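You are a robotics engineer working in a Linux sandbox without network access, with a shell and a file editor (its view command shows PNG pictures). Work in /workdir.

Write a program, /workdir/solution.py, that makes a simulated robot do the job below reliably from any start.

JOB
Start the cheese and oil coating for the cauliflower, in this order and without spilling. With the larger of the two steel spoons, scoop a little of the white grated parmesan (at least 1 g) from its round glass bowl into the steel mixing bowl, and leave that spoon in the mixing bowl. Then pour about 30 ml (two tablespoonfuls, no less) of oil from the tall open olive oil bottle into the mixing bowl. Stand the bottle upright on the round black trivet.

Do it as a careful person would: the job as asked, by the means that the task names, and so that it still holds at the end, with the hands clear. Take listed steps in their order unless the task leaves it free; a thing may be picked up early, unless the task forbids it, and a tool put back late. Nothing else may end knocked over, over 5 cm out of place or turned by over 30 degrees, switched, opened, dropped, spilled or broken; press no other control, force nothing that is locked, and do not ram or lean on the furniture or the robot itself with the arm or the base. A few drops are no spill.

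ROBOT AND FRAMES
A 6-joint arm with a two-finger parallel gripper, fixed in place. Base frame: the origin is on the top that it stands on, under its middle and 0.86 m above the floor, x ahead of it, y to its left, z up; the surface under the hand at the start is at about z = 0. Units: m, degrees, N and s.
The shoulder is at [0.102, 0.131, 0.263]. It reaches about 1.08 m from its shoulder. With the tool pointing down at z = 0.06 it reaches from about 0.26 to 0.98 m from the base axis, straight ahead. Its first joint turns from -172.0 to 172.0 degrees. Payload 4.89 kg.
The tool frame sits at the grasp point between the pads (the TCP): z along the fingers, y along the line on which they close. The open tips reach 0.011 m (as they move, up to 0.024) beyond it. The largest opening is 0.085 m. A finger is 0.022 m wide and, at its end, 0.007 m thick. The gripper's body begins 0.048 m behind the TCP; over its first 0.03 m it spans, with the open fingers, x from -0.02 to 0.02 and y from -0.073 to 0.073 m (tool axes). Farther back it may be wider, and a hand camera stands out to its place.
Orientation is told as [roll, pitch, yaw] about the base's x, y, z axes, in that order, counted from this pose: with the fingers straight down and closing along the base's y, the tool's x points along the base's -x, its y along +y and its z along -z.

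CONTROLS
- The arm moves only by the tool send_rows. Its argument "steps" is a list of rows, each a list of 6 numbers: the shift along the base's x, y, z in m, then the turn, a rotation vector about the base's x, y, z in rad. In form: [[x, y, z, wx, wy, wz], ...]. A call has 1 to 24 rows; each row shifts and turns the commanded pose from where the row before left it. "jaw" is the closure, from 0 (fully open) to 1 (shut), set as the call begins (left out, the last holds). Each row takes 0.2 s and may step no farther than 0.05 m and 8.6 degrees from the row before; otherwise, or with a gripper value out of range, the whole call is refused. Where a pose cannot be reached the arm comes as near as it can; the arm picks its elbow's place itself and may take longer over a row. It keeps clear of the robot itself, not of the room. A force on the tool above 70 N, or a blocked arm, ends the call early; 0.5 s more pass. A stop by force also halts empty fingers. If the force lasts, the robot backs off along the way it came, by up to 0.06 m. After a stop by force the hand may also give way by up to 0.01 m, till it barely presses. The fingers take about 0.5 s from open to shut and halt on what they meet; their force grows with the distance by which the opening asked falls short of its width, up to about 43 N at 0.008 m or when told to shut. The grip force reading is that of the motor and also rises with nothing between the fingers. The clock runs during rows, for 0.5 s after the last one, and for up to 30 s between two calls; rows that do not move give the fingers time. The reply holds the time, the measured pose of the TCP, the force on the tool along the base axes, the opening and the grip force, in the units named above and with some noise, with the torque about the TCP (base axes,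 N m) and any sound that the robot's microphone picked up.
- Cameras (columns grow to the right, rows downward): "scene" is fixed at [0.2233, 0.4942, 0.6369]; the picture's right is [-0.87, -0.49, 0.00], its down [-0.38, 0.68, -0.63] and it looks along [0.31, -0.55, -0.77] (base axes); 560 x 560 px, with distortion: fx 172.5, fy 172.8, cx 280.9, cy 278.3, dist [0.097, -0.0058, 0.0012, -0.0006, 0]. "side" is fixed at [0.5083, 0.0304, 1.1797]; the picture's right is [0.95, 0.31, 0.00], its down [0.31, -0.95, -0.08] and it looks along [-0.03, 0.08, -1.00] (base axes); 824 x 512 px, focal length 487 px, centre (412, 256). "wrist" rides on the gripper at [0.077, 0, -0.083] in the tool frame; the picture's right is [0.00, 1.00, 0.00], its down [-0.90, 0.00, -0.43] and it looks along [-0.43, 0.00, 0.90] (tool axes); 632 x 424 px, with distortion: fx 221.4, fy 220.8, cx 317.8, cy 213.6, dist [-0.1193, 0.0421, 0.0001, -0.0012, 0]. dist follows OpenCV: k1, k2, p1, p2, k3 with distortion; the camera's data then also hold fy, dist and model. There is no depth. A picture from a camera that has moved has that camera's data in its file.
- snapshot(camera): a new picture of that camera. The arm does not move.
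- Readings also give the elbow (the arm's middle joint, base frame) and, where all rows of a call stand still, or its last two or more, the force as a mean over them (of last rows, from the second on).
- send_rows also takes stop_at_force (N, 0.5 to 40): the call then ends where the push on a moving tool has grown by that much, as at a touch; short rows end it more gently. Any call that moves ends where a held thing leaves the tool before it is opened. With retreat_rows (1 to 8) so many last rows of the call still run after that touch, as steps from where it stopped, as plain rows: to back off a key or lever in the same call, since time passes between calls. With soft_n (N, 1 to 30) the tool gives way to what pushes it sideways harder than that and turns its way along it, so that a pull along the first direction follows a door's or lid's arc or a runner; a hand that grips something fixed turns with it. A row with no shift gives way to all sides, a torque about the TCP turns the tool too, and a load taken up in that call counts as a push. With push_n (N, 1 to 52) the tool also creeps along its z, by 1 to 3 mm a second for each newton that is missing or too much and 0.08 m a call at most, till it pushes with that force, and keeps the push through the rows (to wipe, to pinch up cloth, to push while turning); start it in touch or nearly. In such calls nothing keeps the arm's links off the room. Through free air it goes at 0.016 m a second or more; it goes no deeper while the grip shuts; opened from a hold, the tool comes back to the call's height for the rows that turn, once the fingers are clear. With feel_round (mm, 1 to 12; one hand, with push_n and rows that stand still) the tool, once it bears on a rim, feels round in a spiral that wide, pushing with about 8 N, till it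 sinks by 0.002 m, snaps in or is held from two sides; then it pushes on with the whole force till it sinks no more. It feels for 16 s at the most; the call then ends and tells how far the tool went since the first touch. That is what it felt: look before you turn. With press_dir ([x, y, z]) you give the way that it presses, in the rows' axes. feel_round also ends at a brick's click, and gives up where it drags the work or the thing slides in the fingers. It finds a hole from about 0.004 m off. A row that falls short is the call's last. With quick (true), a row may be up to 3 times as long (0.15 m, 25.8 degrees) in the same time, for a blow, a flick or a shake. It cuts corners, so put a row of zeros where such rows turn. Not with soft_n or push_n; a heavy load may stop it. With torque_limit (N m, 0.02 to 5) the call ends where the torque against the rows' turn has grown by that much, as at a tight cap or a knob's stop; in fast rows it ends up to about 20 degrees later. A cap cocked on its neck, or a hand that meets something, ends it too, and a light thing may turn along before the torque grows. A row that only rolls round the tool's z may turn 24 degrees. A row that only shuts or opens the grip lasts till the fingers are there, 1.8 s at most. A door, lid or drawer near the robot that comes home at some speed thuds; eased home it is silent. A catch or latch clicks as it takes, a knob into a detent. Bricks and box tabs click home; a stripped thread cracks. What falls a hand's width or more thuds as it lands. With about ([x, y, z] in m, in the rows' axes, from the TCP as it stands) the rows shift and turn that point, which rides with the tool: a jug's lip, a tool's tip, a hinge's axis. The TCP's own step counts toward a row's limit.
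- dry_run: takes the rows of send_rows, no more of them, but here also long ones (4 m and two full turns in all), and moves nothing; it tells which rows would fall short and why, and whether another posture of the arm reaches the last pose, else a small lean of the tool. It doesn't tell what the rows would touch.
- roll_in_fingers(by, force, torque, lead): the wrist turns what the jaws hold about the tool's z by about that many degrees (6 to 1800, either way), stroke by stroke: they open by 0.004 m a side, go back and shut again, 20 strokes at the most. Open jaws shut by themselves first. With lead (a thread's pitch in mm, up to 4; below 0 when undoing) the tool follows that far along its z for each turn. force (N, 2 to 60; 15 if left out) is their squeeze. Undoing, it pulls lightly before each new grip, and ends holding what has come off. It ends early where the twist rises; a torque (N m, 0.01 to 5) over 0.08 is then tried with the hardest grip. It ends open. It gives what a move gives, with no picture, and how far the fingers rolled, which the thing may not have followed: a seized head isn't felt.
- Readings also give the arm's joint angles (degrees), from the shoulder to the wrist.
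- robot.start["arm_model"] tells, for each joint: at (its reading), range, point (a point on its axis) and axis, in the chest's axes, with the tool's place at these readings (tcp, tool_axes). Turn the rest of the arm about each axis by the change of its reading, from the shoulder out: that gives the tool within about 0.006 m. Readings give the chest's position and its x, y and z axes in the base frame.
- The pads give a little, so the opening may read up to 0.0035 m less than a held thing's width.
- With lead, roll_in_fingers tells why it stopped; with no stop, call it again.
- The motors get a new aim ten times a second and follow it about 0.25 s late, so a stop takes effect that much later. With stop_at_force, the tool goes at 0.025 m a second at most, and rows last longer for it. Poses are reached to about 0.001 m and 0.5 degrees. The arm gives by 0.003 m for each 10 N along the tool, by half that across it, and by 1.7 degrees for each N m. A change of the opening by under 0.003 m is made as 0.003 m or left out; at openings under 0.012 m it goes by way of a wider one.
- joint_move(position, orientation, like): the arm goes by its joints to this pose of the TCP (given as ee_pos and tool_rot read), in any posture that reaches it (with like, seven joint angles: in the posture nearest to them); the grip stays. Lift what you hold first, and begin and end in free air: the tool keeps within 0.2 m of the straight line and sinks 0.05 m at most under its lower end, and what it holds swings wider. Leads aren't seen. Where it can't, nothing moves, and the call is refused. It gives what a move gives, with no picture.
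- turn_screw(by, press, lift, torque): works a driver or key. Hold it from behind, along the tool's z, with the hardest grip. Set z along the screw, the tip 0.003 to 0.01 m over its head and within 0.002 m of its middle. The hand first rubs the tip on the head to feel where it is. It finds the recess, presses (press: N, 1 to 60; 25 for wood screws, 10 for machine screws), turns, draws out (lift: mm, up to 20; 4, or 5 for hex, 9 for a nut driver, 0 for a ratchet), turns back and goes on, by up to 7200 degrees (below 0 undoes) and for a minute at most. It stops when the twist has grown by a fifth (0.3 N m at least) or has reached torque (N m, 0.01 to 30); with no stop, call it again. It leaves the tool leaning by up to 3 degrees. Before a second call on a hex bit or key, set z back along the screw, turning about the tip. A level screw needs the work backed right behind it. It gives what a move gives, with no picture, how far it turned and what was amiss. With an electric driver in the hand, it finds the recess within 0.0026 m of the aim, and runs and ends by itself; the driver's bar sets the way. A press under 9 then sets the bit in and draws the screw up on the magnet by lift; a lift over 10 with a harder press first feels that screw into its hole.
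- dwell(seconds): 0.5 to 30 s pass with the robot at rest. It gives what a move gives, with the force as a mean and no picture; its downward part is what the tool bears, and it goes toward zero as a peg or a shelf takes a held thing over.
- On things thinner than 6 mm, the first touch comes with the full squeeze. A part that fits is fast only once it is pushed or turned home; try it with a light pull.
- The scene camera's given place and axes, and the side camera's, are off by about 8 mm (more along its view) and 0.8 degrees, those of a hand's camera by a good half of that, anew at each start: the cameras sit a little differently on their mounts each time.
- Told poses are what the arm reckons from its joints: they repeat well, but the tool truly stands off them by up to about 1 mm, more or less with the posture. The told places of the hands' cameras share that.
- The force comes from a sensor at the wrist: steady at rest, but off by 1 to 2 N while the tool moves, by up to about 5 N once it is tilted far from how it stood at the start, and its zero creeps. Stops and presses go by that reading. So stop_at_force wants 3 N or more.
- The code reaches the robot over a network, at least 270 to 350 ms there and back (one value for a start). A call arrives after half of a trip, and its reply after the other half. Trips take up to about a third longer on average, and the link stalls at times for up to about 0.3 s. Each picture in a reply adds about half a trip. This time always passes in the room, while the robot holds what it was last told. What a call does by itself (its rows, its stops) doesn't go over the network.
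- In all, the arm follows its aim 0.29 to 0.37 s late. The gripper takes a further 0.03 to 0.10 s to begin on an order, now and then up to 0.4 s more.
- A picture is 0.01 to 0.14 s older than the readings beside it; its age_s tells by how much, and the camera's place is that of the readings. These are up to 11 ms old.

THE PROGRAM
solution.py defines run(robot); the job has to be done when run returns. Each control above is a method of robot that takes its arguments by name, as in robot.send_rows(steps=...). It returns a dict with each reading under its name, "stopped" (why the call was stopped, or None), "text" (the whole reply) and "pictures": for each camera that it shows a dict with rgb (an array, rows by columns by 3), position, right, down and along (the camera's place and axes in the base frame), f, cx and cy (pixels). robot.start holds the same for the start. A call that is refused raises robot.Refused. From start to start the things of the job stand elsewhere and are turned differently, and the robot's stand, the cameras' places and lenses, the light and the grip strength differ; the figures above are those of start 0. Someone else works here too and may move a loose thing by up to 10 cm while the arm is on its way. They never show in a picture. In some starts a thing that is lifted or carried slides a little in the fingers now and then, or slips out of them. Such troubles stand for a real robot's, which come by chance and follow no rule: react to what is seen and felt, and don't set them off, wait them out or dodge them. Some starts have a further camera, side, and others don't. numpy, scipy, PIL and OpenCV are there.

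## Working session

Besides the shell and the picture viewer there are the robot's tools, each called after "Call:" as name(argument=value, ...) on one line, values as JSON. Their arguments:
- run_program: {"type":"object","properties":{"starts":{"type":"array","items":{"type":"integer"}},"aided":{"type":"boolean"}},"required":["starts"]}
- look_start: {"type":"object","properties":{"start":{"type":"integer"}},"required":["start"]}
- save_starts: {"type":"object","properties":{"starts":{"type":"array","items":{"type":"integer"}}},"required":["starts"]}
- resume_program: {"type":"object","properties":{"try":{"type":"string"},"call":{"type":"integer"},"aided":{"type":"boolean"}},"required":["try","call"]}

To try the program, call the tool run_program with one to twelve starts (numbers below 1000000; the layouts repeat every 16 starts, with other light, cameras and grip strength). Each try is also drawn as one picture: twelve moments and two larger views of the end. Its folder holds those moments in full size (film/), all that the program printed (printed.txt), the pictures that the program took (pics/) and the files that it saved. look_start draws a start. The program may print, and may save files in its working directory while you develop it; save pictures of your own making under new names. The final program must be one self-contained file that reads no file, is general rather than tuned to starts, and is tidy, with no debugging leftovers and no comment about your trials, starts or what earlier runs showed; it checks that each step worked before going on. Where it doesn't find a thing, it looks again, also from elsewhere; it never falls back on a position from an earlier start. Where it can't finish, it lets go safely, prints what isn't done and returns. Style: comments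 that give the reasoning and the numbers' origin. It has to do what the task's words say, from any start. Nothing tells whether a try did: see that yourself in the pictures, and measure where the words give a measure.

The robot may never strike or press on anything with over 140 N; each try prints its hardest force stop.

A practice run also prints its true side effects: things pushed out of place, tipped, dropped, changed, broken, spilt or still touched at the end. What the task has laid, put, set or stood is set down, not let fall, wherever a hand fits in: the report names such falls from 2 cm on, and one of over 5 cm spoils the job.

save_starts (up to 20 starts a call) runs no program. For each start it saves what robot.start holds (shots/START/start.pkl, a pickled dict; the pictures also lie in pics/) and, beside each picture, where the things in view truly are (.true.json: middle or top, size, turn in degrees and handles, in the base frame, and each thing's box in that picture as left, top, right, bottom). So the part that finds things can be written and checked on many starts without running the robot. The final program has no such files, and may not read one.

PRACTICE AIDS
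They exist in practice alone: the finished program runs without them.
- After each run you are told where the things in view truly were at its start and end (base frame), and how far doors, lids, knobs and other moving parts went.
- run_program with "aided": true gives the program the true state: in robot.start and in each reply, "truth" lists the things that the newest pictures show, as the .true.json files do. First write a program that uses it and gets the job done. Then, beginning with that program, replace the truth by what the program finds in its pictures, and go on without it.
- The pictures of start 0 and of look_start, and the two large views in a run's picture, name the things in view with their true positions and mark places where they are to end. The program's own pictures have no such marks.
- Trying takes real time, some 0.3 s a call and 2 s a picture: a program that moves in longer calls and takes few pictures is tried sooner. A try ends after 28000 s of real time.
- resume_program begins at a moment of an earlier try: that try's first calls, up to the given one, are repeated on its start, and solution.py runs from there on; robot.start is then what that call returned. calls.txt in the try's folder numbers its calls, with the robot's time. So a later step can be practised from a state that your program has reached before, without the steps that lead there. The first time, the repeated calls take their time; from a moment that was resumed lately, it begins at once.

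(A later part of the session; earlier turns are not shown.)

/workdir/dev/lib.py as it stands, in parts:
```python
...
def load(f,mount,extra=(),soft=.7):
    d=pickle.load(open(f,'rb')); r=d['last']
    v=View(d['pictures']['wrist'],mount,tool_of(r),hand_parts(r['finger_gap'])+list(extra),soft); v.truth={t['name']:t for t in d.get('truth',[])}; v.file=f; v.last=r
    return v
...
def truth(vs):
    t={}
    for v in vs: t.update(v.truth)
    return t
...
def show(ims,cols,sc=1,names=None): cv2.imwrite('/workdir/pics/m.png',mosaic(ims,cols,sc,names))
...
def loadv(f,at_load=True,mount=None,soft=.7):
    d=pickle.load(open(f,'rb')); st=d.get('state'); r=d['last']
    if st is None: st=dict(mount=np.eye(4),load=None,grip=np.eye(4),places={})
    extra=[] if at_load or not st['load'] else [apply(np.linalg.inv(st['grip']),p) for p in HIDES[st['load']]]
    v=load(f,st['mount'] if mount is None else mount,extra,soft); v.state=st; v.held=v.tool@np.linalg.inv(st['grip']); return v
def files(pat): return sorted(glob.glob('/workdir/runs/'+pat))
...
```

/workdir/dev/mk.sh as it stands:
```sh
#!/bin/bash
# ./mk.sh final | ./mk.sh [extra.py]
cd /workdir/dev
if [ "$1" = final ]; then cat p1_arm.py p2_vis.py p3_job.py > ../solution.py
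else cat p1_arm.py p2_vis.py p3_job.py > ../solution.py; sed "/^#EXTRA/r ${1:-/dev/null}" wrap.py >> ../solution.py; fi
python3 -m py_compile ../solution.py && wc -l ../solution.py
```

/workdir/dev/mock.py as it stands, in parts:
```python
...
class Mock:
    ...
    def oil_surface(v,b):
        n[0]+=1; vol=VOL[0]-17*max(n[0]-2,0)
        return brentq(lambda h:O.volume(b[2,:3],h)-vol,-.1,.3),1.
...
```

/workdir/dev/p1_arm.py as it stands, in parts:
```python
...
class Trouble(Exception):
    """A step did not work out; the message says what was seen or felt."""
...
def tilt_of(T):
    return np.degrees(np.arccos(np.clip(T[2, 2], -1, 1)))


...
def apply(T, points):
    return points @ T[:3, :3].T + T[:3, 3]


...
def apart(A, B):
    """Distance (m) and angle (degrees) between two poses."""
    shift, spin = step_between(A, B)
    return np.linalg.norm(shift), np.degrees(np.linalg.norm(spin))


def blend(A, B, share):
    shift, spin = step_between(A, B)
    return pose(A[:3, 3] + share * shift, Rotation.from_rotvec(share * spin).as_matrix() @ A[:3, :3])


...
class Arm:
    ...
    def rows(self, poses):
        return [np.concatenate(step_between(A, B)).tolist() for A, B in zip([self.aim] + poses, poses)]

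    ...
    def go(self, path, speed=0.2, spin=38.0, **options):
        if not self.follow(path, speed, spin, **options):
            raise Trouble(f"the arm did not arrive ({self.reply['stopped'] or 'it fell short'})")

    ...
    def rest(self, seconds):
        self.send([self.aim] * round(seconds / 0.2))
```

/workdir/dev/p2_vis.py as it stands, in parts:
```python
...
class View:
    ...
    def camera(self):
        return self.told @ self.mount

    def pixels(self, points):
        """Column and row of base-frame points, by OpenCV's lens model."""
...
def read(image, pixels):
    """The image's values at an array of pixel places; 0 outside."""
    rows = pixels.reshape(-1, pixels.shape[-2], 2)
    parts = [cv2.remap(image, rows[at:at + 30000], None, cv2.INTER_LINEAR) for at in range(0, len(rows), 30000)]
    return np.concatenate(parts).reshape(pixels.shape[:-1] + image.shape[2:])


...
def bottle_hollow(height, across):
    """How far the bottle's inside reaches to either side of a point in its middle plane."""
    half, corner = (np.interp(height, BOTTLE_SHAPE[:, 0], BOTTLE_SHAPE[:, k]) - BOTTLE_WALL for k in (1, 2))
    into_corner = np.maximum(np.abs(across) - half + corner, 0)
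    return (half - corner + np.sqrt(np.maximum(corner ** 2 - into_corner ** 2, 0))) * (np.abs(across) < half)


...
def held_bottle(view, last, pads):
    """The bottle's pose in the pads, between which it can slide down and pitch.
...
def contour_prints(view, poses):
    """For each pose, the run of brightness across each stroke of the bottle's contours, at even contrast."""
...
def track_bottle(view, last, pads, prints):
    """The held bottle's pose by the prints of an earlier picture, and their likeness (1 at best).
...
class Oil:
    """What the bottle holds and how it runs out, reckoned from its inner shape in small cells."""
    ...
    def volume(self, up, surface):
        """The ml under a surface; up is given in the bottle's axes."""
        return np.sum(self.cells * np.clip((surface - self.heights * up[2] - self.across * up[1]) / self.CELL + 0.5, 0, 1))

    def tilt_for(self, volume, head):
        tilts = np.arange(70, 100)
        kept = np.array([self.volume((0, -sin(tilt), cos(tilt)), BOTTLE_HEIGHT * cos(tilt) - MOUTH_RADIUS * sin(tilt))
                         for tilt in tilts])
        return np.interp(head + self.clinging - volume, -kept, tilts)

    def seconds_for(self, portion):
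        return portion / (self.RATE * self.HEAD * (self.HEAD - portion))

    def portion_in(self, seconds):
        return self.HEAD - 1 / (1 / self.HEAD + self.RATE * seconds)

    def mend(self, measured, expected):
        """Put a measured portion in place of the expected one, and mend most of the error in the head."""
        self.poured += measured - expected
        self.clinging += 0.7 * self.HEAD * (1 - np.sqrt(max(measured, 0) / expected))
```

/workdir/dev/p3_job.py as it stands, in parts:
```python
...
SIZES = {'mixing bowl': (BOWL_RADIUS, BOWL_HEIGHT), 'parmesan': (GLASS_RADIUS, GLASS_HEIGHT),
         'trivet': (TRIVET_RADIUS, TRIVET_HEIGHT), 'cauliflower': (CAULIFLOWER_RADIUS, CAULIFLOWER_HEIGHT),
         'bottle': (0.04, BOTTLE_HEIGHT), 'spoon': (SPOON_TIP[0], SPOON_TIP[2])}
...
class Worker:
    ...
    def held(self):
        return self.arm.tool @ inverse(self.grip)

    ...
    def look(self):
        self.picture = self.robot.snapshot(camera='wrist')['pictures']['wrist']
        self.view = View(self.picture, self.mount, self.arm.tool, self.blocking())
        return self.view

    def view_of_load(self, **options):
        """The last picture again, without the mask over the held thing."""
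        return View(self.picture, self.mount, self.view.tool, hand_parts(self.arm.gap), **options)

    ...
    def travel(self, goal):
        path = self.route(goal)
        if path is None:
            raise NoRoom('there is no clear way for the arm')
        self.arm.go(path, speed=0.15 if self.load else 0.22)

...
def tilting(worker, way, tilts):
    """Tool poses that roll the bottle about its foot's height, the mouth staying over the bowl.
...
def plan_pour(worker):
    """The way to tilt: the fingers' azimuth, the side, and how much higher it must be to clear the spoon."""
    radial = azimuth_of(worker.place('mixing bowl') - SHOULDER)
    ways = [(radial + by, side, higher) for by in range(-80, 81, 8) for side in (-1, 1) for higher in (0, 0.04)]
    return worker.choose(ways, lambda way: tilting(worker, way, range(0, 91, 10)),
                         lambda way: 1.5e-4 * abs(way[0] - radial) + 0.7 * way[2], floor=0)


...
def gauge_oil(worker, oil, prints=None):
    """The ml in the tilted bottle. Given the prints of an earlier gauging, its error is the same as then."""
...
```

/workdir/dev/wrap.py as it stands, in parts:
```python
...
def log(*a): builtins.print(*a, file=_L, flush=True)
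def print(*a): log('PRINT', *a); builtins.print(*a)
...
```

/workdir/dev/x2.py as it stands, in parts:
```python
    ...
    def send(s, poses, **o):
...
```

```bash
cd /workdir/dev; cat > t47.py <<'E'
from lib import *
oil=Oil()
for s in (241,242,243):
    F=files('018_start%d/v*series*.pkl'%s)[-23:]
    # 0:0 1:45 2:62 3:72 4:-6 5:-5 6:-4 7:-3 | 8:-4 9:-5 10:-6 11,12,13:72 14,15:62 16,17:45 18,19:0 20:45 21:62 22:72
    for a,bs in ((3,(11,13,22)),(4,(10,)),(5,(9,)),(6,(8,))):
        v=loadv(F[a],soft=1.2); T,_=held_bottle(v,v.held,v.state['grip'][:3,3]); v=loadv(F[a]); G=np.linalg.inv(T)@v.tool
        sf,sc=oil_surface(v,T); V0=oil.volume(T[2,:3],sf); pr=contour_prints(v,T[None]); out='%d %.0f: V0 %.0f (%.2f)'%(s,tilt_of(T),V0,sc)
        for b in bs:
            w=loadv(F[b]); U,lk=track_bottle(w,w.tool@np.linalg.inv(G),G[:3,3],pr); sf,sc=oil_surface(w,U); G2=np.linalg.inv(U)@w.tool
            U0=w.tool@np.linalg.inv(G); sf0,_=oil_surface(w,U0)
            out+=' | %.1f (untracked %.1f, %.2f like %.2f dg %s %.1f)'%(V0-oil.volume(U[2,:3],sf),V0-oil.volume(U0[2,:3],sf0),sc,lk,np.round(1e3*(G2-G)[:3,3],1),apart(G,G2)[1])
        print(out)
E
python3 t47.py
```

```text
241 72: V0 366 (0.60) | 42.7 (untracked 37.8, 0.32 like 0.97 dg [-0.6  0.   0.1] 1.5) | 41.9 (untracked 36.0, 0.32 like 0.97 dg [-0.5  0.   0. ] 1.9) | 38.3 (untracked 36.5, 0.32 like 0.98 dg [ 0.3 -0.   0.1] 1.8)
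241 80: V0 363 (0.77) | 41.7 (untracked 40.5, 0.80 like 0.91 dg [ 1.1  0.  -0.5] 1.8)
241 81: V0 368 (0.78) | 38.5 (untracked 36.7, 0.73 like 0.91 dg [ 0.5 -0.  -0.3] 2.8)
241 82: V0 367 (0.81) | 29.4 (untracked 30.4, 0.76 like 0.97 dg [ 0.3  0.  -0.1] 1.6)
242 72: V0 350 (0.66) | 31.0 (untracked 36.6, 0.37 like 0.98 dg [-0.2 -0.   0.8] 1.4) | 28.8 (untracked 35.7, 0.34 like 0.97 dg [-0.4 -0.   0.6] 2.3) | 22.9 (untracked -86.4, 0.35 like 0.87 dg [-0.2 -0.   6.6] 3.5)
242 80: V0 343 (0.91) | 30.3 (untracked 30.0, 0.96 like 0.99 dg [-0.3 -0.  -0.3] 0.4)
242 81: V0 340 (0.90) | 35.0 (untracked 33.6, 0.95 like 0.99 dg [-0.8 -0.  -0.4] 0.9)
242 82: V0 344 (0.87) | 34.3 (untracked 35.1, 0.93 like 0.98 dg [-0.7 -0.   0.1] 1.7)
243 72: V0 359 (0.68) | 18.5 (untracked 23.5, 0.27 like 0.90 dg [-0.7 -0.  -0. ] 1.8) | 20.4 (untracked 26.9, 0.27 like 0.89 dg [-0.8 -0.   0. ] 2.1) | 34.4 (untracked 46.4, 0.28 like 0.82 dg [ 1.1 -0.   5.3] 1.3)
243 80: V0 356 (0.85) | 24.4 (untracked 26.7, 0.80 like 0.94 dg [-0.3 -0.   0.3] 1.3)
243 81: V0 360 (0.89) | 30.0 (untracked 31.7, 0.82 like 0.98 dg [-0.1 -0.   0.3] 0.5)
243 82: V0 358 (0.86) | 34.0 (untracked 32.7, 0.88 like 0.97 dg [-0.4  0.   0.3] 1.5)
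```

```bash
cd /workdir/dev; cat > t48.py <<'E'
from lib import *
ims=[];N=[]
for s in (241,242,243):
    F=files('018_start%d/v*series*.pkl'%s)[-23:]
    v=loadv(F[0],soft=1.2); T,_=held_bottle(v,v.held,v.state['grip'][:3,3]); v=loadv(F[0]); G=np.linalg.inv(T)@v.tool; pr=contour_prints(v,T[None])
    w=loadv(F[18]); U,lk=track_bottle(w,w.tool@np.linalg.inv(G),G[:3,3],pr); G2=np.linalg.inv(U)@w.tool
    print(s,lk,np.round(1e3*(G2-G)[:3,3],1),apart(G,G2)[1], v.truth['olive oil bottle'])
    g=np.stack(np.meshgrid(np.arange(.17,.105,-.0002),np.arange(.022,-.022,-.0002),indexing='ij'),-1)
    P=np.stack([np.full(g.shape[:2],.0274),g[...,1],g[...,0]],-1); row=[]
    for a,B in ((v,T),(w,U)):
        im=np.clip(2*read(a.rgb,a.pixels(apply(B,P)))[:,:,::-1],0,255).astype(np.uint8).copy()
        for z in range(0,325,25): im[z,:8]=(0,0,255)
        row.append(im)
    ims.append(np.hstack(row)); N.append(str(s))
show(ims,3,1,N)
E
python3 t48.py
```

```text
241 0.80600345 [-1.  -0.1  0.2] 3.1476753418232892 {'name': 'olive oil bottle', 'centre': [0.533, -0.331, 0.279], 'size': [0.062, 0.062, 0.288], 'yaw': -121.0, 'tilt': 2, 'foot_top_z': [0.133, 0.424]}
242 0.8078907 [-0.6 -0.   6. ] 3.079016985742341 {'name': 'olive oil bottle', 'centre': [0.783, -0.431, 0.279], 'size': [0.062, 0.062, 0.288], 'yaw': 164.0, 'tilt': 1, 'foot_top_z': [0.135, 0.423]}
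243 0.56759053 [-0.2 -0.   5.8] 2.3973825861783826 {'name': 'olive oil bottle', 'centre': [0.918, 0.215, 0.28], 'size': [0.062, 0.062, 0.288], 'yaw': 120.0, 'tilt': 0, 'foot_top_z': [0.136, 0.424]}
```

View /workdir/pics/m.png

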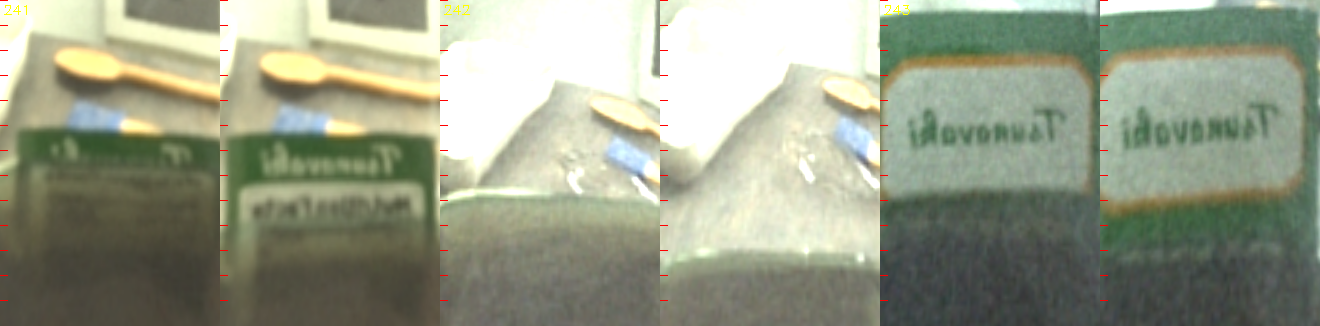

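```bash
cd /workdir/dev; cat > t49.py <<'E'
from lib import *
ims=[];N=[];oil=Oil()
for s in (241,243):
    F=files('018_start%d/v*series*.pkl'%s)[-23:]
    for i in (4,5,6,7,10,9,8):
        v=loadv(F[i]); T=v.held; sf,sc=oil_surface(v,T); up=T[2,:3]
        hs=np.arange(.171,.2,.004); ac=(sf-up[2]*hs)/up[1]; near=-bottle_hollow(hs,ac)
        P=np.stack([near,ac-near*up[0]/up[1],hs],-1)
        # level-rectified view: horizontal = along the bottle, vertical = height above the fitted surface
        H,S=np.meshgrid(np.arange(.16,.21,.00025),np.arange(.006,-.006,-.00005)+sf); A=(S-up[2]*H)/up[1]; n=-bottle_hollow(H,A)
        im=np.clip(1.5*read(v.rgb,v.pixels(apply(T,np.stack([n,A-n*up[0]/up[1],H],-1))))[:,:,::-1],0,255).astype(np.uint8).copy()
        im[120,::6]=(0,0,255); im[::20,:6]=(0,0,255); eye=v.camera[2,3]-T[2,3]-sf
        ims.append(im); N.append('%d %.0f V%.0f eye%.1f'%(s,tilt_of(T),oil.volume(up,sf),1e3*eye))
show(ims,7,1,N)
E
python3 t49.py
```

```text
(no output)
```

View /workdir/pics/m.png

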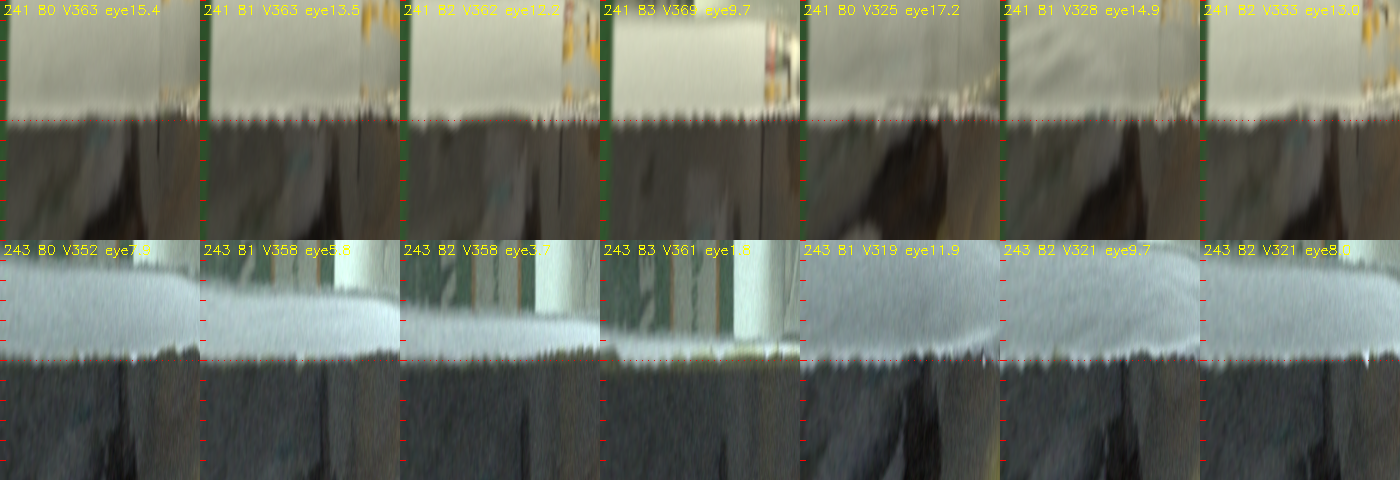

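```bash
cd /workdir/dev; cat > x4.py <<'E'
add_cheese = lambda w: None
WANTED, LEAST = 37.0, 33.0
_pour = pour
def pour(w, oil):
    SIZES['real'] = SIZES['mixing bowl']; w.places['real'] = w.places['mixing bowl']; w.places['mixing bowl'] = w.places['trivet']
    w.still_there = lambda n: True
    global come_to_pour
    def come_to_pour(w):
        way = plan_pour(w); w.travel(tilting(w, way, [0])[0]); return way
    try: _pour(w, oil)
    finally:
        w.places['mixing bowl'] = w.places.pop('real'); print('measured', round(oil.poured, 1))
    raise Trouble('done')
def series(w, poses, label):
    for name, T in poses:
        w.arm.go([T], speed=0.15, spin=15); w.arm.rest(0.4)
        w.look(); log('    SERIES', label, name)
def pour_portions(worker, way, oil):
    arm = worker.arm
    zero = tilting(worker, way, [0])[0]; up = tilting(worker, way, np.linspace(0, 74, 10))
    series(worker, [(0, zero)], 'A')
    arm.go(up, speed=0.15, spin=25)
    onset = oil.tilt_for(gauge_oil(worker, oil), 0); log('onset', onset)
    P = [(k, tilting(worker, way, [onset - k])[0]) for k in (14, 11, 9, 7.5, 6, 5, 4, 3)]
    arm.go([P[0][1]]); series(worker, P[1:], 'A')
    arm.go([P[-2][1]], spin=6)
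    ready, volume = arm.aim, gauge_oil(worker, oil)
    prints = contour_prints(worker.view_of_load(), worker.held()[None])
    while oil.poured < LEAST:
        still = int(np.clip(round((oil.seconds_for(min(WANTED - oil.poured, 20)) - 0.5) / 0.2), 0, 14))
        ramp = [blend(ready, tilting(worker, way, [oil.tilt_for(volume, oil.HEAD)])[0], share) for share in (0.15, 0.4, 0.7, 0.9, 1)]
        expected = oil.portion_in(0.2 * still + 0.5); oil.poured += expected
        arm.send(ramp + ramp[-1:] * still + ramp[-2::-1] + [ready])
        before, volume = volume, gauge_oil(worker, oil, prints)
        oil.mend(before - volume, expected)
    arm.go([P[0][1]], spin=15); series(worker, P[1:], 'B')
    arm.go(up[::-1], speed=0.15, spin=25); series(worker, [(0, zero)], 'B')
E
./mk.sh x4.py
```

```text
1753 ../solution.py
```

Call:
run_program(starts=[244,245,246,247,248,249,250,251,252,253,254,255], aided=true)

```text
start 244: the program ran to its end; ended at 199 s after 124 calls; force stops 0; side effects: spilled 34 ml or g; something was spilt; picture: runs/019_start244/film.png
truly, at the start (base frame, m): spoon middle [0.585, -0.069, 0.009], turned 131.0 degrees; parmesan bowl middle [0.193, 0.34, 0.022], turned 0.0 degrees; small mixing bowl middle [0.368, -0.121, 0.039], turned 151.0 degrees; olive oil bottle middle [0.847, 0.051, 0.144], turned -124.0 degrees; trivet middle [0.66, 0.19, 0.009], turned 0.0 degrees; glass oil cup middle [0.451, 0.328, 0.022], turned 0.0 degrees; seasoning dish middle [0.468, 0.132, 0.012], turned -1.0 degrees; garlic dish middle [0.587, 0.326, 0.012], turned -3.0 degrees; pepper dish middle [0.348, 0.138, 0.012], turned 0.0 degrees; butter pat middle [0.335, 0.332, 0.016]; butter bowl middle [0.319, 0.33, 0.021], turned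 0.0 degrees; butter pat middle [0.311, 0.354, 0.022]; butter pat middle [0.307, 0.319, 0.011]
truly, at the end (base frame, m): spoon middle [0.585, -0.069, 0.009], turned 131.0 degrees; parmesan bowl middle [0.193, 0.34, 0.022], turned 0.0 degrees; small mixing bowl middle [0.368, -0.121, 0.039], turned 151.0 degrees; olive oil bottle middle [0.844, 0.054, 0.144], turned -123.0 degrees; trivet middle [0.66, 0.19, 0.009], turned 0.0 degrees; teaspoon middle [0.83, 0.125, 0.007], turned 4.0 degrees; lid middle [0.86, -0.05, 0.01], turned 0.0 degrees; whisk middle [0.965, 0.23, 0.023], turned 92.0 degrees; pastry brush middle [1.035, 0.22, 0.006], turned 88.0 degrees; garlic dish middle [0.587, 0.326, 0.012], turned -3.0 degrees; seasoning dish middle [0.468, 0.132, 0.012], turned -1.0 degrees; wooden spoon middle [1.105, 0.22, 0.008], turned 91.0 degrees; glass oil cup middle [0.451, 0.328, 0.022], turned 0.0 degrees
measured 40.4
Stopped: done. Not done: cheese into the bowl, spoon left in the bowl, oil into the bowl, bottle on the trivet.

start 245: the program ran to its end; ended at 200 s after 124 calls; force stops 0; side effects: spilled 31 ml or g; something was spilt; picture: runs/019_start245/film.png
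truly, at the start (base frame, m): spoon middle [0.684, -0.072, 0.009], turned -80.0 degrees; parmesan bowl middle [0.193, 0.34, 0.022], turned 0.0 degrees; small mixing bowl middle [0.384, -0.039, 0.039], turned 8.0 degrees; olive oil bottle middle [0.853, 0.034, 0.144], turned 14.0 degrees; trivet middle [0.66, 0.19, 0.009], turned 0.0 degrees
truly, at the end (base frame, m): spoon middle [0.684, -0.072, 0.009], turned -80.0 degrees; parmesan bowl middle [0.193, 0.34, 0.022], turned 0.0 degrees; small mixing bowl middle [0.384, -0.039, 0.039], turned 8.0 degrees; olive oil bottle middle [0.857, 0.034, 0.144], turned 15.0 degrees; trivet middle [0.66, 0.19, 0.009], turned 0.0 degrees; lid middle [0.86, -0.05, 0.01], turned 0.0 degrees; teaspoon middle [0.83, 0.125, 0.007], turned 4.0 degrees; whisk middle [0.965, 0.23, 0.023], turned 92.0 degrees; seasoning dish middle [0.468, 0.132, 0.012], turned -1.0 degrees; pastry brush middle [1.035, 0.22, 0.006], turned 88.0 degrees; garlic dish middle [0.587, 0.326, 0.012], turned -3.0 degrees; wooden spoon middle [1.105, 0.22, 0.008], turned 91.0 degrees
measured 36.7
Stopped: done. Not done: cheese into the bowl, spoon left in the bowl, oil into the bowl, bottle on the trivet.

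start 246: the program ran to its end; ended at 196 s after 124 calls; force stops 0; side effects: spilled 38 ml or g; something was spilt; picture: runs/019_start246/film.png
truly, at the start (base frame, m): spoon middle [0.597, -0.006, 0.009], turned -119.0 degrees; parmesan bowl middle [0.193, 0.34, 0.022], turned 0.0 degrees; small mixing bowl middle [0.383, -0.104, 0.039], turned -71.0 degrees; olive oil bottle middle [0.845, 0.032, 0.144], turned -105.0 degrees; trivet middle [0.66, 0.19, 0.009], turned 0.0 degrees
truly, at the end (base frame, m): spoon middle [0.597, -0.006, 0.009], turned -119.0 degrees; parmesan bowl middle [0.193, 0.34, 0.022], turned 0.0 degrees; small mixing bowl middle [0.383, -0.104, 0.039], turned -71.0 degrees; olive oil bottle middle [0.842, 0.035, 0.144], turned -102.0 degrees; trivet middle [0.66, 0.19, 0.009], turned 0.0 degrees; teaspoon middle [0.83, 0.125, 0.007], turned 4.0 degrees; lid middle [0.86, -0.05, 0.01], turned 0.0 degrees; whisk middle [0.965, 0.23, 0.023], turned 92.0 degrees; seasoning dish middle [0.468, 0.132, 0.012], turned -1.0 degrees; garlic dish middle [0.587, 0.326, 0.012], turned -3.0 degrees; pastry brush middle [1.035, 0.22, 0.006], turned 88.0 degrees; wooden spoon middle [1.105, 0.22, 0.008], turned 91.0 degrees; glass oil cup middle [0.451, 0.328, 0.022], turned 0.0 degrees
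measured 39.9
Stopped: done. Not done: cheese into the bowl, spoon left in the bowl, oil into the bowl, bottle on the trivet.

start 247: the program ran to its end; ended at 299 s after 218 calls; force stops 0; side effects: none; picture: runs/019_start247/film.png
truly, at the start (base frame, m): spoon middle [0.7, -0.605, 0.009], turned -97.0 degrees; parmesan bowl middle [0.66, -0.038, 0.022], turned -45.0 degrees; small mixing bowl middle [0.448, -0.487, 0.039], turned 83.0 degrees; olive oil bottle middle [0.79, -0.723, 0.144], turned 108.0 degrees; trivet middle [0.884, -0.473, 0.009], turned -45.0 degrees; cauliflower middle [0.545, 0.057, 0.052], turned -45.0 degrees; butter pat middle [0.753, -0.11, 0.022]; butter bowl middle [0.742, -0.133, 0.021], turned -45.0 degrees; butter pat middle [0.725, -0.133, 0.011]; oven glove middle [0.856, 0.094, 0.014], turned -43.0 degrees; dial middle [0.707, 0.283, 0.048], turned to 0.0 degrees (shut 0.0, open 355.0); butter pat middle [0.755, -0.143, 0.016]; kitchen timer middle [0.707, 0.283, 0.017], turned -45.0 degrees; salt dish middle [0.552, -0.212, 0.012], turned -46.0 degrees; glass oil cup middle [0.834, -0.228, 0.022], turned -45.0 degrees; pepper dish middle [0.627, -0.29, 0.012], turned -45.0 degrees
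truly, at the end (base frame, m): spoon middle [0.7, -0.605, 0.009], turned -97.0 degrees; parmesan bowl middle [0.66, -0.038, 0.022], turned -45.0 degrees; small mixing bowl middle [0.448, -0.487, 0.039], turned 83.0 degrees; olive oil bottle middle [0.787, -0.729, 0.144], turned 103.0 degrees; trivet middle [0.884, -0.473, 0.009], turned -45.0 degrees; lid middle [0.856, -0.785, 0.01], turned -45.0 degrees; teaspoon middle [0.958, -0.64, 0.007], turned -41.0 degrees; seasoning dish middle [0.707, -0.379, 0.012], turned -46.0 degrees; whisk middle [1.128, -0.661, 0.023], turned 47.0 degrees; garlic dish middle [0.928, -0.325, 0.012], turned -47.0 degrees; pepper dish middle [0.627, -0.29, 0.012], turned -45.0 degrees
truly, parts that move: dial turns from 0 (shut) to 355 (open) degrees: 0 at the start, 0 to 0 on the way, 0 at the end
Trying again: the fingers shut to 68 mm, which is not the bottle
Trying again: the fingers shut to 67 mm, which is not the bottle
Trying again: the fingers shut to 68 mm, which is not the bottle
Trying again: the fingers shut to 68 mm, which is not the bottle
Trying again: the fingers shut to 68 mm, which is not the bottle
Trying again: the fingers shut to 68 mm, which is not the bottle
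Trying again: the fingers shut to 68 mm, which is not the bottle
Trying again: the fingers shut to 67 mm, which is not the bottle
Stopped: the bottle keeps getting away. Not done: cheese into the bowl, spoon left in the bowl, oil into the bowl, bottle on the trivet.

start 248: the program ran to its end; ended at 196 s after 127 calls; force stops 0; side effects: spilled 28 ml or g; something was spilt; picture: runs/019_start248/film.png
truly, at the start (base frame, m): spoon middle [0.885, -0.063, 0.009], turned 45.0 degrees; parmesan bowl middle [0.495, 0.321, 0.022], turned 180.0 degrees; small mixing bowl middle [0.664, -0.049, 0.039], turned 127.0 degrees; olive oil bottle middle [1.035, -0.063, 0.144], turned -114.0 degrees; trivet middle [0.948, 0.185, 0.009], turned -179.0 degrees; salt dish middle [0.54, 0.19, 0.012], turned -1.0 degrees; pepper dish middle [0.648, 0.188, 0.012], turned 0.0 degrees
truly, at the end (base frame, m): spoon middle [0.885, -0.063, 0.009], turned 45.0 degrees; parmesan bowl middle [0.495, 0.321, 0.022], turned 180.0 degrees; small mixing bowl middle [0.664, -0.049, 0.039], turned 127.0 degrees; olive oil bottle middle [1.034, -0.065, 0.144], turned -110.0 degrees; trivet middle [0.948, 0.185, 0.009], turned -179.0 degrees; lid middle [1.16, 0.0, 0.01], turned 0.0 degrees; seasoning dish middle [0.768, 0.182, 0.012], turned -1.0 degrees; teaspoon middle [1.13, 0.175, 0.007], turned 4.0 degrees; pepper dish middle [0.648, 0.188, 0.012], turned 0.0 degrees; garlic dish middle [0.887, 0.376, 0.012], turned -3.0 degrees
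measured 35.5
Stopped: done. Not done: cheese into the bowl, spoon left in the bowl, oil into the bowl, bottle on the trivet.

start 249: the program ran to its end; ended at 206 s after 128 calls; force stops 0; side effects: spilled 38 ml or g; something was spilt; picture: runs/019_start249/film.png
truly, at the start (base frame, m): spoon middle [0.649, -0.491, 0.009], turned -65.0 degrees; parmesan bowl middle [0.624, -0.003, 0.022], turned -45.0 degrees; small mixing bowl middle [0.468, -0.37, 0.039], turned 25.0 degrees; olive oil bottle middle [0.729, -0.734, 0.144], turned -122.0 degrees; trivet middle [0.849, -0.438, 0.009], turned -45.0 degrees; pepper dish middle [0.591, -0.255, 0.012], turned -45.0 degrees; salt dish middle [0.517, -0.177, 0.012], turned -46.0 degrees
truly, at the end (base frame, m): spoon middle [0.649, -0.491, 0.009], turned -65.0 degrees; parmesan bowl middle [0.624, -0.003, 0.022], turned -45.0 degrees; small mixing bowl middle [0.468, -0.37, 0.039], turned 25.0 degrees; olive oil bottle middle [0.734, -0.736, 0.144], turned -121.0 degrees; trivet middle [0.849, -0.438, 0.009], turned -45.0 degrees; lid middle [0.821, -0.749, 0.01], turned -45.0 degrees; teaspoon middle [0.923, -0.604, 0.007], turned -41.0 degrees; seasoning dish middle [0.672, -0.344, 0.012], turned -46.0 degrees; whisk middle [1.093, -0.625, 0.023], turned 47.0 degrees
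measured 38.6
Stopped: done. Not done: cheese into the bowl, spoon left in the bowl, oil into the bowl, bottle on the trivet.

start 250: the program ran to its end; ended at 202 s after 127 calls; force stops 0; side effects: spilled 42 ml or g; something was spilt; picture: runs/019_start250/film.png
truly, at the start (base frame, m): spoon middle [0.451, -0.52, 0.009], turned 20.0 degrees; parmesan bowl middle [0.377, 0.103, 0.022], turned -45.0 degrees; small mixing bowl middle [0.216, -0.286, 0.039], turned 167.0 degrees; olive oil bottle middle [0.637, -0.677, 0.144], turned 61.0 degrees; trivet middle [0.601, -0.332, 0.009], turned -45.0 degrees; glass oil cup middle [0.551, -0.086, 0.022], turned -45.0 degrees; seasoning dish middle [0.424, -0.238, 0.012], turned -46.0 degrees; garlic dish middle [0.645, -0.184, 0.012], turned -47.0 degrees; pepper dish middle [0.344, -0.149, 0.012], turned -45.0 degrees; butter pat middle [0.472, -0.002, 0.016]; butter bowl middle [0.459, 0.008, 0.021], turned -45.0 degrees; butter pat middle [0.47, 0.031, 0.022]; butter pat middle [0.442, 0.008, 0.011]
truly, at the end (base frame, m): spoon middle [0.451, -0.52, 0.009], turned 20.0 degrees; parmesan bowl middle [0.377, 0.103, 0.022], turned -45.0 degrees; small mixing bowl middle [0.216, -0.286, 0.039], turned 167.0 degrees; olive oil bottle middle [0.634, -0.674, 0.144], turned 59.0 degrees; trivet middle [0.601, -0.332, 0.009], turned -45.0 degrees; lid middle [0.573, -0.643, 0.01], turned -45.0 degrees; teaspoon middle [0.675, -0.498, 0.007], turned -41.0 degrees; whisk middle [0.845, -0.519, 0.023], turned 47.0 degrees; pastry brush middle [0.888, -0.576, 0.006], turned 43.0 degrees; wooden spoon middle [0.937, -0.625, 0.008], turned 46.0 degrees; seasoning dish middle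 [0.424, -0.238, 0.012], turned -46.0 degrees
truly, parts that move: dial turns from 0 (shut) to 355 (open) degrees: 0 at the start, 0 to 0 on the way, 0 at the end
measured 39.7
Stopped: done. Not done: cheese into the bowl, spoon left in the bowl, oil into the bowl, bottle on the trivet.

start 251: the program ran to its end; ended at 195 s after 127 calls; force stops 0; side effects: spilled 32 ml or g; something was spilt; picture: runs/019_start251/film.png
truly, at the start (base frame, m): spoon middle [0.639, -0.529, 0.009], turned -123.0 degrees; parmesan bowl middle [0.66, -0.038, 0.022], turned -45.0 degrees; small mixing bowl middle [0.51, -0.398, 0.039], turned 73.0 degrees; olive oil bottle middle [0.727, -0.789, 0.144], turned -28.0 degrees; trivet middle [0.884, -0.473, 0.009], turned -45.0 degrees; salt dish middle [0.552, -0.212, 0.012], turned -46.0 degrees; pepper dish middle [0.627, -0.29, 0.012], turned -45.0 degrees
truly, at the end (base frame, m): spoon middle [0.639, -0.529, 0.009], turned -123.0 degrees; parmesan bowl middle [0.66, -0.038, 0.022], turned -45.0 degrees; small mixing bowl middle [0.51, -0.398, 0.039], turned 73.0 degrees; olive oil bottle middle [0.732, -0.787, 0.144], turned -27.0 degrees; trivet middle [0.884, -0.473, 0.009], turned -45.0 degrees; lid middle [0.856, -0.785, 0.01], turned -45.0 degrees; teaspoon middle [0.958, -0.64, 0.007], turned -41.0 degrees; seasoning dish middle [0.707, -0.379, 0.012], turned -46.0 degrees
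measured 40.6
Stopped: done. Not done: cheese into the bowl, spoon left in the bowl, oil into the bowl, bottle on the trivet.

start 252: the program ran to its end; ended at 253 s after 168 calls; force stops 0; side effects: spilled 31 ml or g; something was spilt; picture: runs/019_start252/film.png
truly, at the start (base frame, m): spoon middle [0.68, 0.001, 0.009], turned -23.0 degrees; parmesan bowl middle [0.188, 0.353, 0.022], turned 1.0 degrees; small mixing bowl middle [0.391, -0.103, 0.039], turned 123.0 degrees; olive oil bottle middle [0.852, 0.194, 0.144], turned -104.0 degrees; trivet middle [0.66, 0.19, 0.009], turned 0.0 degrees; seasoning dish middle [0.468, 0.132, 0.012], turned -1.0 degrees; pepper dish middle [0.348, 0.138, 0.012], turned 0.0 degrees; glass oil cup middle [0.451, 0.328, 0.022], turned 0.0 degrees; butter pat middle [0.335, 0.332, 0.016]; butter bowl middle [0.319, 0.33, 0.021], turned 0.0 degrees; butter pat middle [0.307, 0.319, 0.011]; salt dish middle [0.24, 0.14, 0.012], turned -1.0 degrees; butter pat middle [0.311, 0.354, 0.022]; garlic dish middle [0.587, 0.326, 0.012], turned -3.0 degrees
truly, at the end (base frame, m): spoon middle [0.68, 0.001, 0.009], turned -23.0 degrees; parmesan bowl middle [0.188, 0.353, 0.022], turned 1.0 degrees; small mixing bowl middle [0.391, -0.103, 0.039], turned 123.0 degrees; olive oil bottle middle [0.856, 0.192, 0.144], turned -100.0 degrees; trivet middle [0.66, 0.19, 0.009], turned 0.0 degrees; teaspoon middle [0.83, 0.125, 0.007], turned 4.0 degrees; whisk middle [0.965, 0.23, 0.023], turned 92.0 degrees; garlic dish middle [0.587, 0.326, 0.012], turned -3.0 degrees; pastry brush middle [1.035, 0.22, 0.006], turned 88.0 degrees; lid middle [0.86, -0.05, 0.01], turned 0.0 degrees; seasoning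 dish middle [0.468, 0.132, 0.012], turned -1.0 degrees; wooden spoon middle [1.105, 0.22, 0.008], turned 91.0 degrees; glass oil cup middle [0.451, 0.328, 0.022], turned 0.0 degrees; baking dish middle [0.975, 0.515, 0.028], turned 3.0 degrees; potted succulent middle [0.716, 0.598, 0.071], turned 0.0 degrees
measured 0.0
Trying again: the bottle has slid in the fingers
measured 41.0
Stopped: done. Not done: cheese into the bowl, spoon left in the bowl, oil into the bowl, bottle on the trivet.

start 253: the program ran to its end; ended at 281 s after 171 calls; force stops 0; side effects: spilled 39 ml or g; something was spilt; picture: runs/019_start253/film.png
truly, at the start (base frame, m): spoon middle [0.357, -0.52, 0.009], turned -136.0 degrees; parmesan bowl middle [0.386, 0.109, 0.022], turned -42.0 degrees; small mixing bowl middle [0.208, -0.311, 0.039], turned 166.0 degrees; olive oil bottle middle [0.751, -0.423, 0.144], turned -43.0 degrees; trivet middle [0.521, -0.364, 0.009], turned 49.0 degrees; garlic dish middle [0.645, -0.184, 0.012], turned -47.0 degrees; glass oil cup middle [0.551, -0.086, 0.022], turned -45.0 degrees; seasoning dish middle [0.424, -0.238, 0.012], turned -46.0 degrees; butter pat middle [0.472, -0.002, 0.016]; butter bowl middle [0.459, 0.008, 0.021], turned -45.0 degrees; butter pat middle [0.47, 0.031, 0.022]; butter pat middle [0.442, 0.008, 0.011]; pepper dish middle [0.344, -0.149, 0.012], turned -45.0 degrees
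truly, at the end (base frame, m): spoon middle [0.357, -0.52, 0.009], turned -136.0 degrees; parmesan bowl middle [0.386, 0.109, 0.022], turned -42.0 degrees; small mixing bowl middle [0.208, -0.311, 0.039], turned 166.0 degrees; olive oil bottle middle [0.754, -0.423, 0.144], turned -40.0 degrees; trivet middle [0.521, -0.364, 0.009], turned 49.0 degrees; teaspoon middle [0.675, -0.498, 0.007], turned -41.0 degrees; garlic dish middle [0.645, -0.184, 0.012], turned -47.0 degrees; whisk middle [0.845, -0.519, 0.023], turned 47.0 degrees; pastry brush middle [0.888, -0.576, 0.006], turned 43.0 degrees; lid middle [0.573, -0.643, 0.01], turned -45.0 degrees; seasoning dish middle [0.424, -0.238, 0.012], turned -46.0 degrees; glass oil cup middle [0.551, -0.086, 0.022], turned -45.0 degrees; potted succulent middle [0.929, -0.083, 0.071], turned -45.0 degrees; wooden spoon middle [0.937, -0.625, 0.008], turned 46.0 degrees; baking dish middle [1.054, -0.325, 0.028], turned -42.0 degrees; pepper dish middle [0.344, -0.149, 0.012], turned -45.0 degrees
truly, parts that move: dial turns from 0 (shut) to 355 (open) degrees: 0 at the start, 0 to 0 on the way, 0 at the end
measured 0.0
Trying again: the oil's surface does not show
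measured 42.7
Stopped: done. Not done: cheese into the bowl, spoon left in the bowl, oil into the bowl, bottle on the trivet.

start 254: the program ran to its end; ended at 208 s after 127 calls; force stops 0; side effects: spilled 46 ml or g; something was spilt; picture: runs/019_start254/film.png
truly, at the start (base frame, m): spoon middle [0.688, -0.581, 0.009], turned 139.0 degrees; parmesan bowl middle [0.695, -0.073, 0.022], turned -45.0 degrees; small mixing bowl middle [0.458, -0.516, 0.039], turned -142.0 degrees; olive oil bottle middle [0.719, -0.798, 0.144], turned 115.0 degrees; trivet middle [0.919, -0.509, 0.009], turned -45.0 degrees; salt dish middle [0.587, -0.247, 0.012], turned -46.0 degrees; cauliflower middle [0.581, 0.022, 0.052], turned -45.0 degrees; pepper dish middle [0.662, -0.325, 0.012], turned -45.0 degrees
truly, at the end (base frame, m): spoon middle [0.688, -0.581, 0.009], turned 139.0 degrees; parmesan bowl middle [0.695, -0.073, 0.022], turned -45.0 degrees; small mixing bowl middle [0.458, -0.516, 0.039], turned -142.0 degrees; olive oil bottle middle [0.718, -0.796, 0.144], turned 124.0 degrees; trivet middle [0.919, -0.509, 0.009], turned -45.0 degrees; lid middle [0.891, -0.82, 0.01], turned -45.0 degrees; seasoning dish middle [0.743, -0.415, 0.012], turned -46.0 degrees; teaspoon middle [0.994, -0.675, 0.007], turned -41.0 degrees; pepper dish middle [0.662, -0.325, 0.012], turned -45.0 degrees
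measured 47.8
Stopped: done. Not done: cheese into the bowl, spoon left in the bowl, oil into the bowl, bottle on the trivet.

start 255: the program ran to its end; ended at 189 s after 124 calls; force stops 0; side effects: spilled 37 ml or g; something was spilt; picture: runs/019_start255/film.png
truly, at the start (base frame, m): spoon middle [0.603, 0.026, 0.009], turned 27.0 degrees; parmesan bowl middle [0.193, 0.34, 0.022], turned 0.0 degrees; small mixing bowl middle [0.386, -0.054, 0.039], turned -1.0 degrees; olive oil bottle middle [0.863, 0.039, 0.144], turned 17.0 degrees; trivet middle [0.66, 0.19, 0.009], turned 0.0 degrees; glass oil cup middle [0.451, 0.328, 0.022], turned 0.0 degrees; butter pat middle [0.311, 0.354, 0.022]; butter pat middle [0.335, 0.332, 0.016]; butter bowl middle [0.319, 0.33, 0.021], turned 0.0 degrees; butter pat middle [0.307, 0.319, 0.011]; oven glove middle [0.239, 0.571, 0.014], turned 2.0 degrees; garlic dish middle [0.587, 0.326, 0.012], turned -3.0 degrees; potted succulent middle [0.716, 0.598, 0.071], turned 0.0 degrees
truly, at the end (base frame, m): spoon middle [0.603, 0.026, 0.009], turned 27.0 degrees; parmesan bowl middle [0.193, 0.34, 0.022], turned 0.0 degrees; small mixing bowl middle [0.386, -0.054, 0.039], turned -1.0 degrees; olive oil bottle middle [0.864, 0.041, 0.144], turned 20.0 degrees; trivet middle [0.66, 0.19, 0.009], turned 0.0 degrees; lid middle [0.86, -0.05, 0.01], turned 0.0 degrees; teaspoon middle [0.83, 0.125, 0.007], turned 4.0 degrees; whisk middle [0.965, 0.23, 0.023], turned 92.0 degrees; pastry brush middle [1.035, 0.22, 0.006], turned 88.0 degrees; seasoning dish middle [0.468, 0.132, 0.012], turned -1.0 degrees; garlic dish middle [0.587, 0.326, 0.012], turned -3.0 degrees; wooden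 spoon middle [1.105, 0.22, 0.008], turned 91.0 degrees
measured 37.1
Stopped: done. Not done: cheese into the bowl, spoon left in the bowl, oil into the bowl, bottle on the trivet.
```

```bash
cd /workdir/dev
cat > t50.py <<'E'
from lib import *
TRUE={244:34,245:31,246:38,248:28,249:38,250:42,251:32,252:31,253:39,254:46,255:37}
K=(11,9,7.5,6,5,4,3)
def series(s):
    F=files('019_start%d/v*series*.pkl'%s)[-16:]
    return F[0],F[1:8],F[8:15],F[15]
oil=Oil()
if __name__=='__main__':
  R={}
  for s in TRUE:
    u0,A,B,u1=series(s); rows=[]
    for a,b in zip(A,B):
        v=loadv(a,soft=1.2); T,_=held_bottle(v,v.held,v.state['grip'][:3,3]); v=loadv(a); G=np.linalg.inv(T)@v.tool
        sf,sc=oil_surface(v,T); V0=oil.volume(T[2,:3],sf); pr=contour_prints(v,T[None]); w=loadv(b)
        U,lk=track_bottle(w,w.tool@np.linalg.inv(G),G[:3,3],pr); sf1,sc1=oil_surface(w,U); G2=np.linalg.inv(U)@w.tool
        U0=w.tool@np.linalg.inv(G); sf0,_=oil_surface(w,U0)
        rows.append([V0,V0-oil.volume(U[2,:3],sf1)-TRUE[s],V0-oil.volume(U0[2,:3],sf0)-TRUE[s],min(sc,sc1),lk,1e3*(G2-G)[2,3],1e3*(v.camera[2,3]-T[2,3]-sf),tilt_of(T)])
    R[s]=np.array(rows)
  pickle.dump(R,open('/tmp/ser.pkl','wb'))
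  for j,n in enumerate(('V0','tracked err','untracked err','score','like','slide','eye')):
    print(n)
    for s in TRUE: print(' ',s,' '.join(('%6.2f' if j in(3,4) else '%6.1f')%x for x in R[s][:,j]))
E
python3 t50.py > /tmp/o.txt; paste <(sed -n 1,12p /tmp/o.txt) <(sed -n 13,24p /tmp/o.txt) <(sed -n 25,36p /tmp/o.txt); paste <(sed -n 37,48p /tmp/o.txt) <(sed -n 61,72p /tmp/o.txt) <(sed -n 73,84p /tmp/o.txt)
```

```text
V0	tracked err	untracked err
  244  419.0  422.1  420.1  420.7  404.1  404.7  406.7	  244    7.8    7.1    7.1    2.4  -12.1   -1.6   -0.8	  244    6.1    4.6    3.8    2.5  -12.6   -1.3   -1.1
  245  423.1  421.0  418.9  418.8  407.3  406.3  404.6	  245    6.7    6.0    8.4   20.6    4.3   -1.5    0.6	  245    7.6    6.4    8.1   21.8    3.3   -1.9    0.2
  246  382.0  379.0  386.2  383.6  375.2  371.3  372.1	  246    7.8    5.6    3.8    0.4   -6.6   -7.0   -9.4	  246    9.8    4.8    4.2    0.2   -6.6   -7.5   -8.4
  248  357.8  354.6  371.7  373.8  359.4  374.3  374.5	  248   11.5   14.9    6.0   10.3   15.4    9.5    1.1	  248   11.1   14.7    3.8    9.5    9.6   10.3   -1.9
  249  348.6  352.7  348.5  355.1  344.8  343.0  345.8	  249    4.6    4.2    0.3    2.3  -11.2   -6.8    7.3	  249    5.4    5.0   -0.1    1.2  -10.3   -7.5    6.0
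  250  425.5  424.2  423.9  427.8  408.8  411.3  415.7	  250    3.3   12.2    5.7    6.3  -11.2   -0.1   -0.3	  250    2.8   10.4    6.1    5.4  -10.6    1.3   -0.6
  251  421.5  420.0  425.2  401.9  399.7  402.5  409.2	  251    7.7    6.1    1.8  -11.2   -9.6    1.7   10.1	  251    9.4    6.8    5.7   -9.7   -8.8    3.3    9.0
  252  453.2  448.1  449.6  438.0  433.6  435.0  441.0	  252    9.2    7.6   15.2  -11.4   12.8    5.3   10.0	  252   23.3   18.0 -126.1    0.2   -1.3   15.3   15.4
  253  486.6  352.8  356.0  352.7  353.3  354.2  359.0	  253  -27.6 -155.2 -150.4   11.2   -5.8    9.7   -0.6	  253  -27.2 -155.0 -149.9    7.3   -2.0    9.9    2.2
  254  409.8  409.0  404.3  403.7  401.9  379.3  382.7	  254    3.7    2.4    2.4    6.3    3.1  -14.4   -4.3	  254   -7.7   -4.2   -7.9   -1.3   -4.5  -23.1  -11.2
  255  345.9  356.6  360.7  354.6  351.8  349.3  348.7	  255    9.3   13.2    7.9    1.4    2.8    0.4    0.6	  255    8.2    8.9    7.6   -1.2    2.1    0.5    0.5
score	slide	eye
  244   0.59   0.67   0.79   0.74   0.58   0.55   0.71	  244   -0.2   -0.1   -0.2    0.3    0.2    0.2    0.2	  244   20.3   17.8   15.7   13.5   13.2   11.6    9.5
  245   0.46   0.57   0.61   0.57   0.70   0.69   0.76	  245    0.3    0.1   -0.0    0.1    0.0   -0.0    0.0	  245   22.0   18.6   16.0   14.1   13.5   11.4   10.2
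  246   0.64   0.72   0.79   0.80   0.67   0.59   0.85	  246    0.1   -0.3   -0.3   -0.3   -0.3    0.2   -0.0	  246   18.6   16.0   12.9   10.6    9.7    8.1    6.4
  248   0.63   0.70   0.88   0.87   0.63   0.64   0.71	  248    0.1   -0.3    0.1    0.6   -0.9   -0.2   -0.4	  248   33.0   29.8   25.6   22.7   21.8   19.2   17.4
  249   0.38   0.55   0.63   0.72   0.69   0.77   0.73	  249   -0.0    0.3   -0.2    0.0    0.0    0.2   -0.2	  249   23.4   20.0   17.1   14.1   13.8   11.4    9.8
  250   0.50   0.70   0.69   0.67   0.77   0.75   0.77	  250   -0.2    0.1    0.1   -0.1    0.3    0.3   -0.2	  250   15.6   13.2   11.3    9.0    9.1    7.7    5.4
  251   0.73   0.74   0.74   0.64   0.74   0.72   0.67	  251   -0.5   -0.3    0.4   -0.0   -0.0   -0.0   -0.0	  251   14.5   12.1   10.8    9.9    8.3    6.9    5.2
  252   0.54   0.53   0.53   0.51   0.40   0.67   0.61	  252    4.9    5.0    5.3    5.7    5.1    5.4    4.8	  252   22.0   20.1   17.9   17.6   15.8   14.6   11.6
  253   0.49   0.51   0.47   0.52   0.49   0.67   0.78	  253   -0.0    0.1    0.0   -0.1   -0.2    0.1    0.0	  253   11.3   25.4   23.8   20.9   19.2   17.4   15.4
  254   0.66   0.65   0.78   0.78   0.81   0.76   0.81	  254   -0.5    0.2   -0.4    0.2   -0.7   -0.2   -0.3	  254   14.3   12.3   10.2    8.3    6.8    7.2    5.3
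  255   0.37   0.46   0.60   0.60   0.77   0.77   0.78	  255    0.1    0.2   -0.0   -0.2   -0.2   -0.4    0.0	  255   26.6   22.2   19.8   16.8   15.9   13.6   11.9
```

```bash
cd /workdir/dev; cat > t51.py <<'E'
from t50 import *
ims=[];N=[];D={}
for s in TRUE:
    u0,A,B,u1=series(s)
    v=loadv(u0,soft=1.2); T,_=held_bottle(v,v.held,v.state['grip'][:3,3]); v=loadv(u0); G=np.linalg.inv(T)@v.tool; pr=contour_prints(v,T[None])
    w=loadv(u1); U,lk=track_bottle(w,w.tool@np.linalg.inv(G),G[:3,3],pr); G2=np.linalg.inv(U)@w.tool; D[s]=(T,U)
    print(s,'%.2f'%lk,np.round(1e3*(G2-G)[:3,3],1),'%.1f'%apart(G,G2)[1],end=' | ')
    V=pickle.load(open('/tmp/ser.pkl','rb'))[s][2,0]; h=.008+V/2950e3*1e3/1e3*1e3/1e3 if 0 else .008+V/2950
    g=np.stack(np.meshgrid(np.arange(h+.012,h-.028,-.0002),np.arange(.016,-.016,-.0002),indexing='ij'),-1)
    P=np.stack([np.full(g.shape[:2],.0274),g[...,1],g[...,0]],-1); row=[]
    for a,Bt in ((v,T),(w,U)):
        im=np.clip(1.8*read(a.rgb,a.pixels(apply(Bt,P)))[:,:,::-1],0,255).astype(np.uint8).copy()
        im[::25,:8]=(0,0,255)
        row.append(im)
    ims.append(np.hstack(row)); N.append('%d: %d'%(s,TRUE[s]))
pickle.dump(D,open('/tmp/upD.pkl','wb'))
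show(ims,4,1,N)
E
python3 t51.py
```

```text
244 0.75 [0.3 0.  4.8] 0.7 | 245 0.65 [ 0.2 -0.   4.3] 1.4 | 246 0.78 [ 1.2 -0.   6. ] 1.3 | 248 0.69 [-0.3 -0.   5.7] 1.5 | 249 0.98 [0.1 0.  0.1] 1.9 | 250 0.96 [-0.7  0.   0.3] 1.3 | 251 0.95 [-0.6 -0.  -0.2] 2.9 | 252 0.49 [-0.1  0.  19.2] 3.0 | 253 0.87 [-0.3 -0.  -0.2] 2.9 | 254 0.79 [-2.2 -0.1  1.3] 1.5 | 255 0.80 [-0.2 -0.   5. ] 1.7 | 
```

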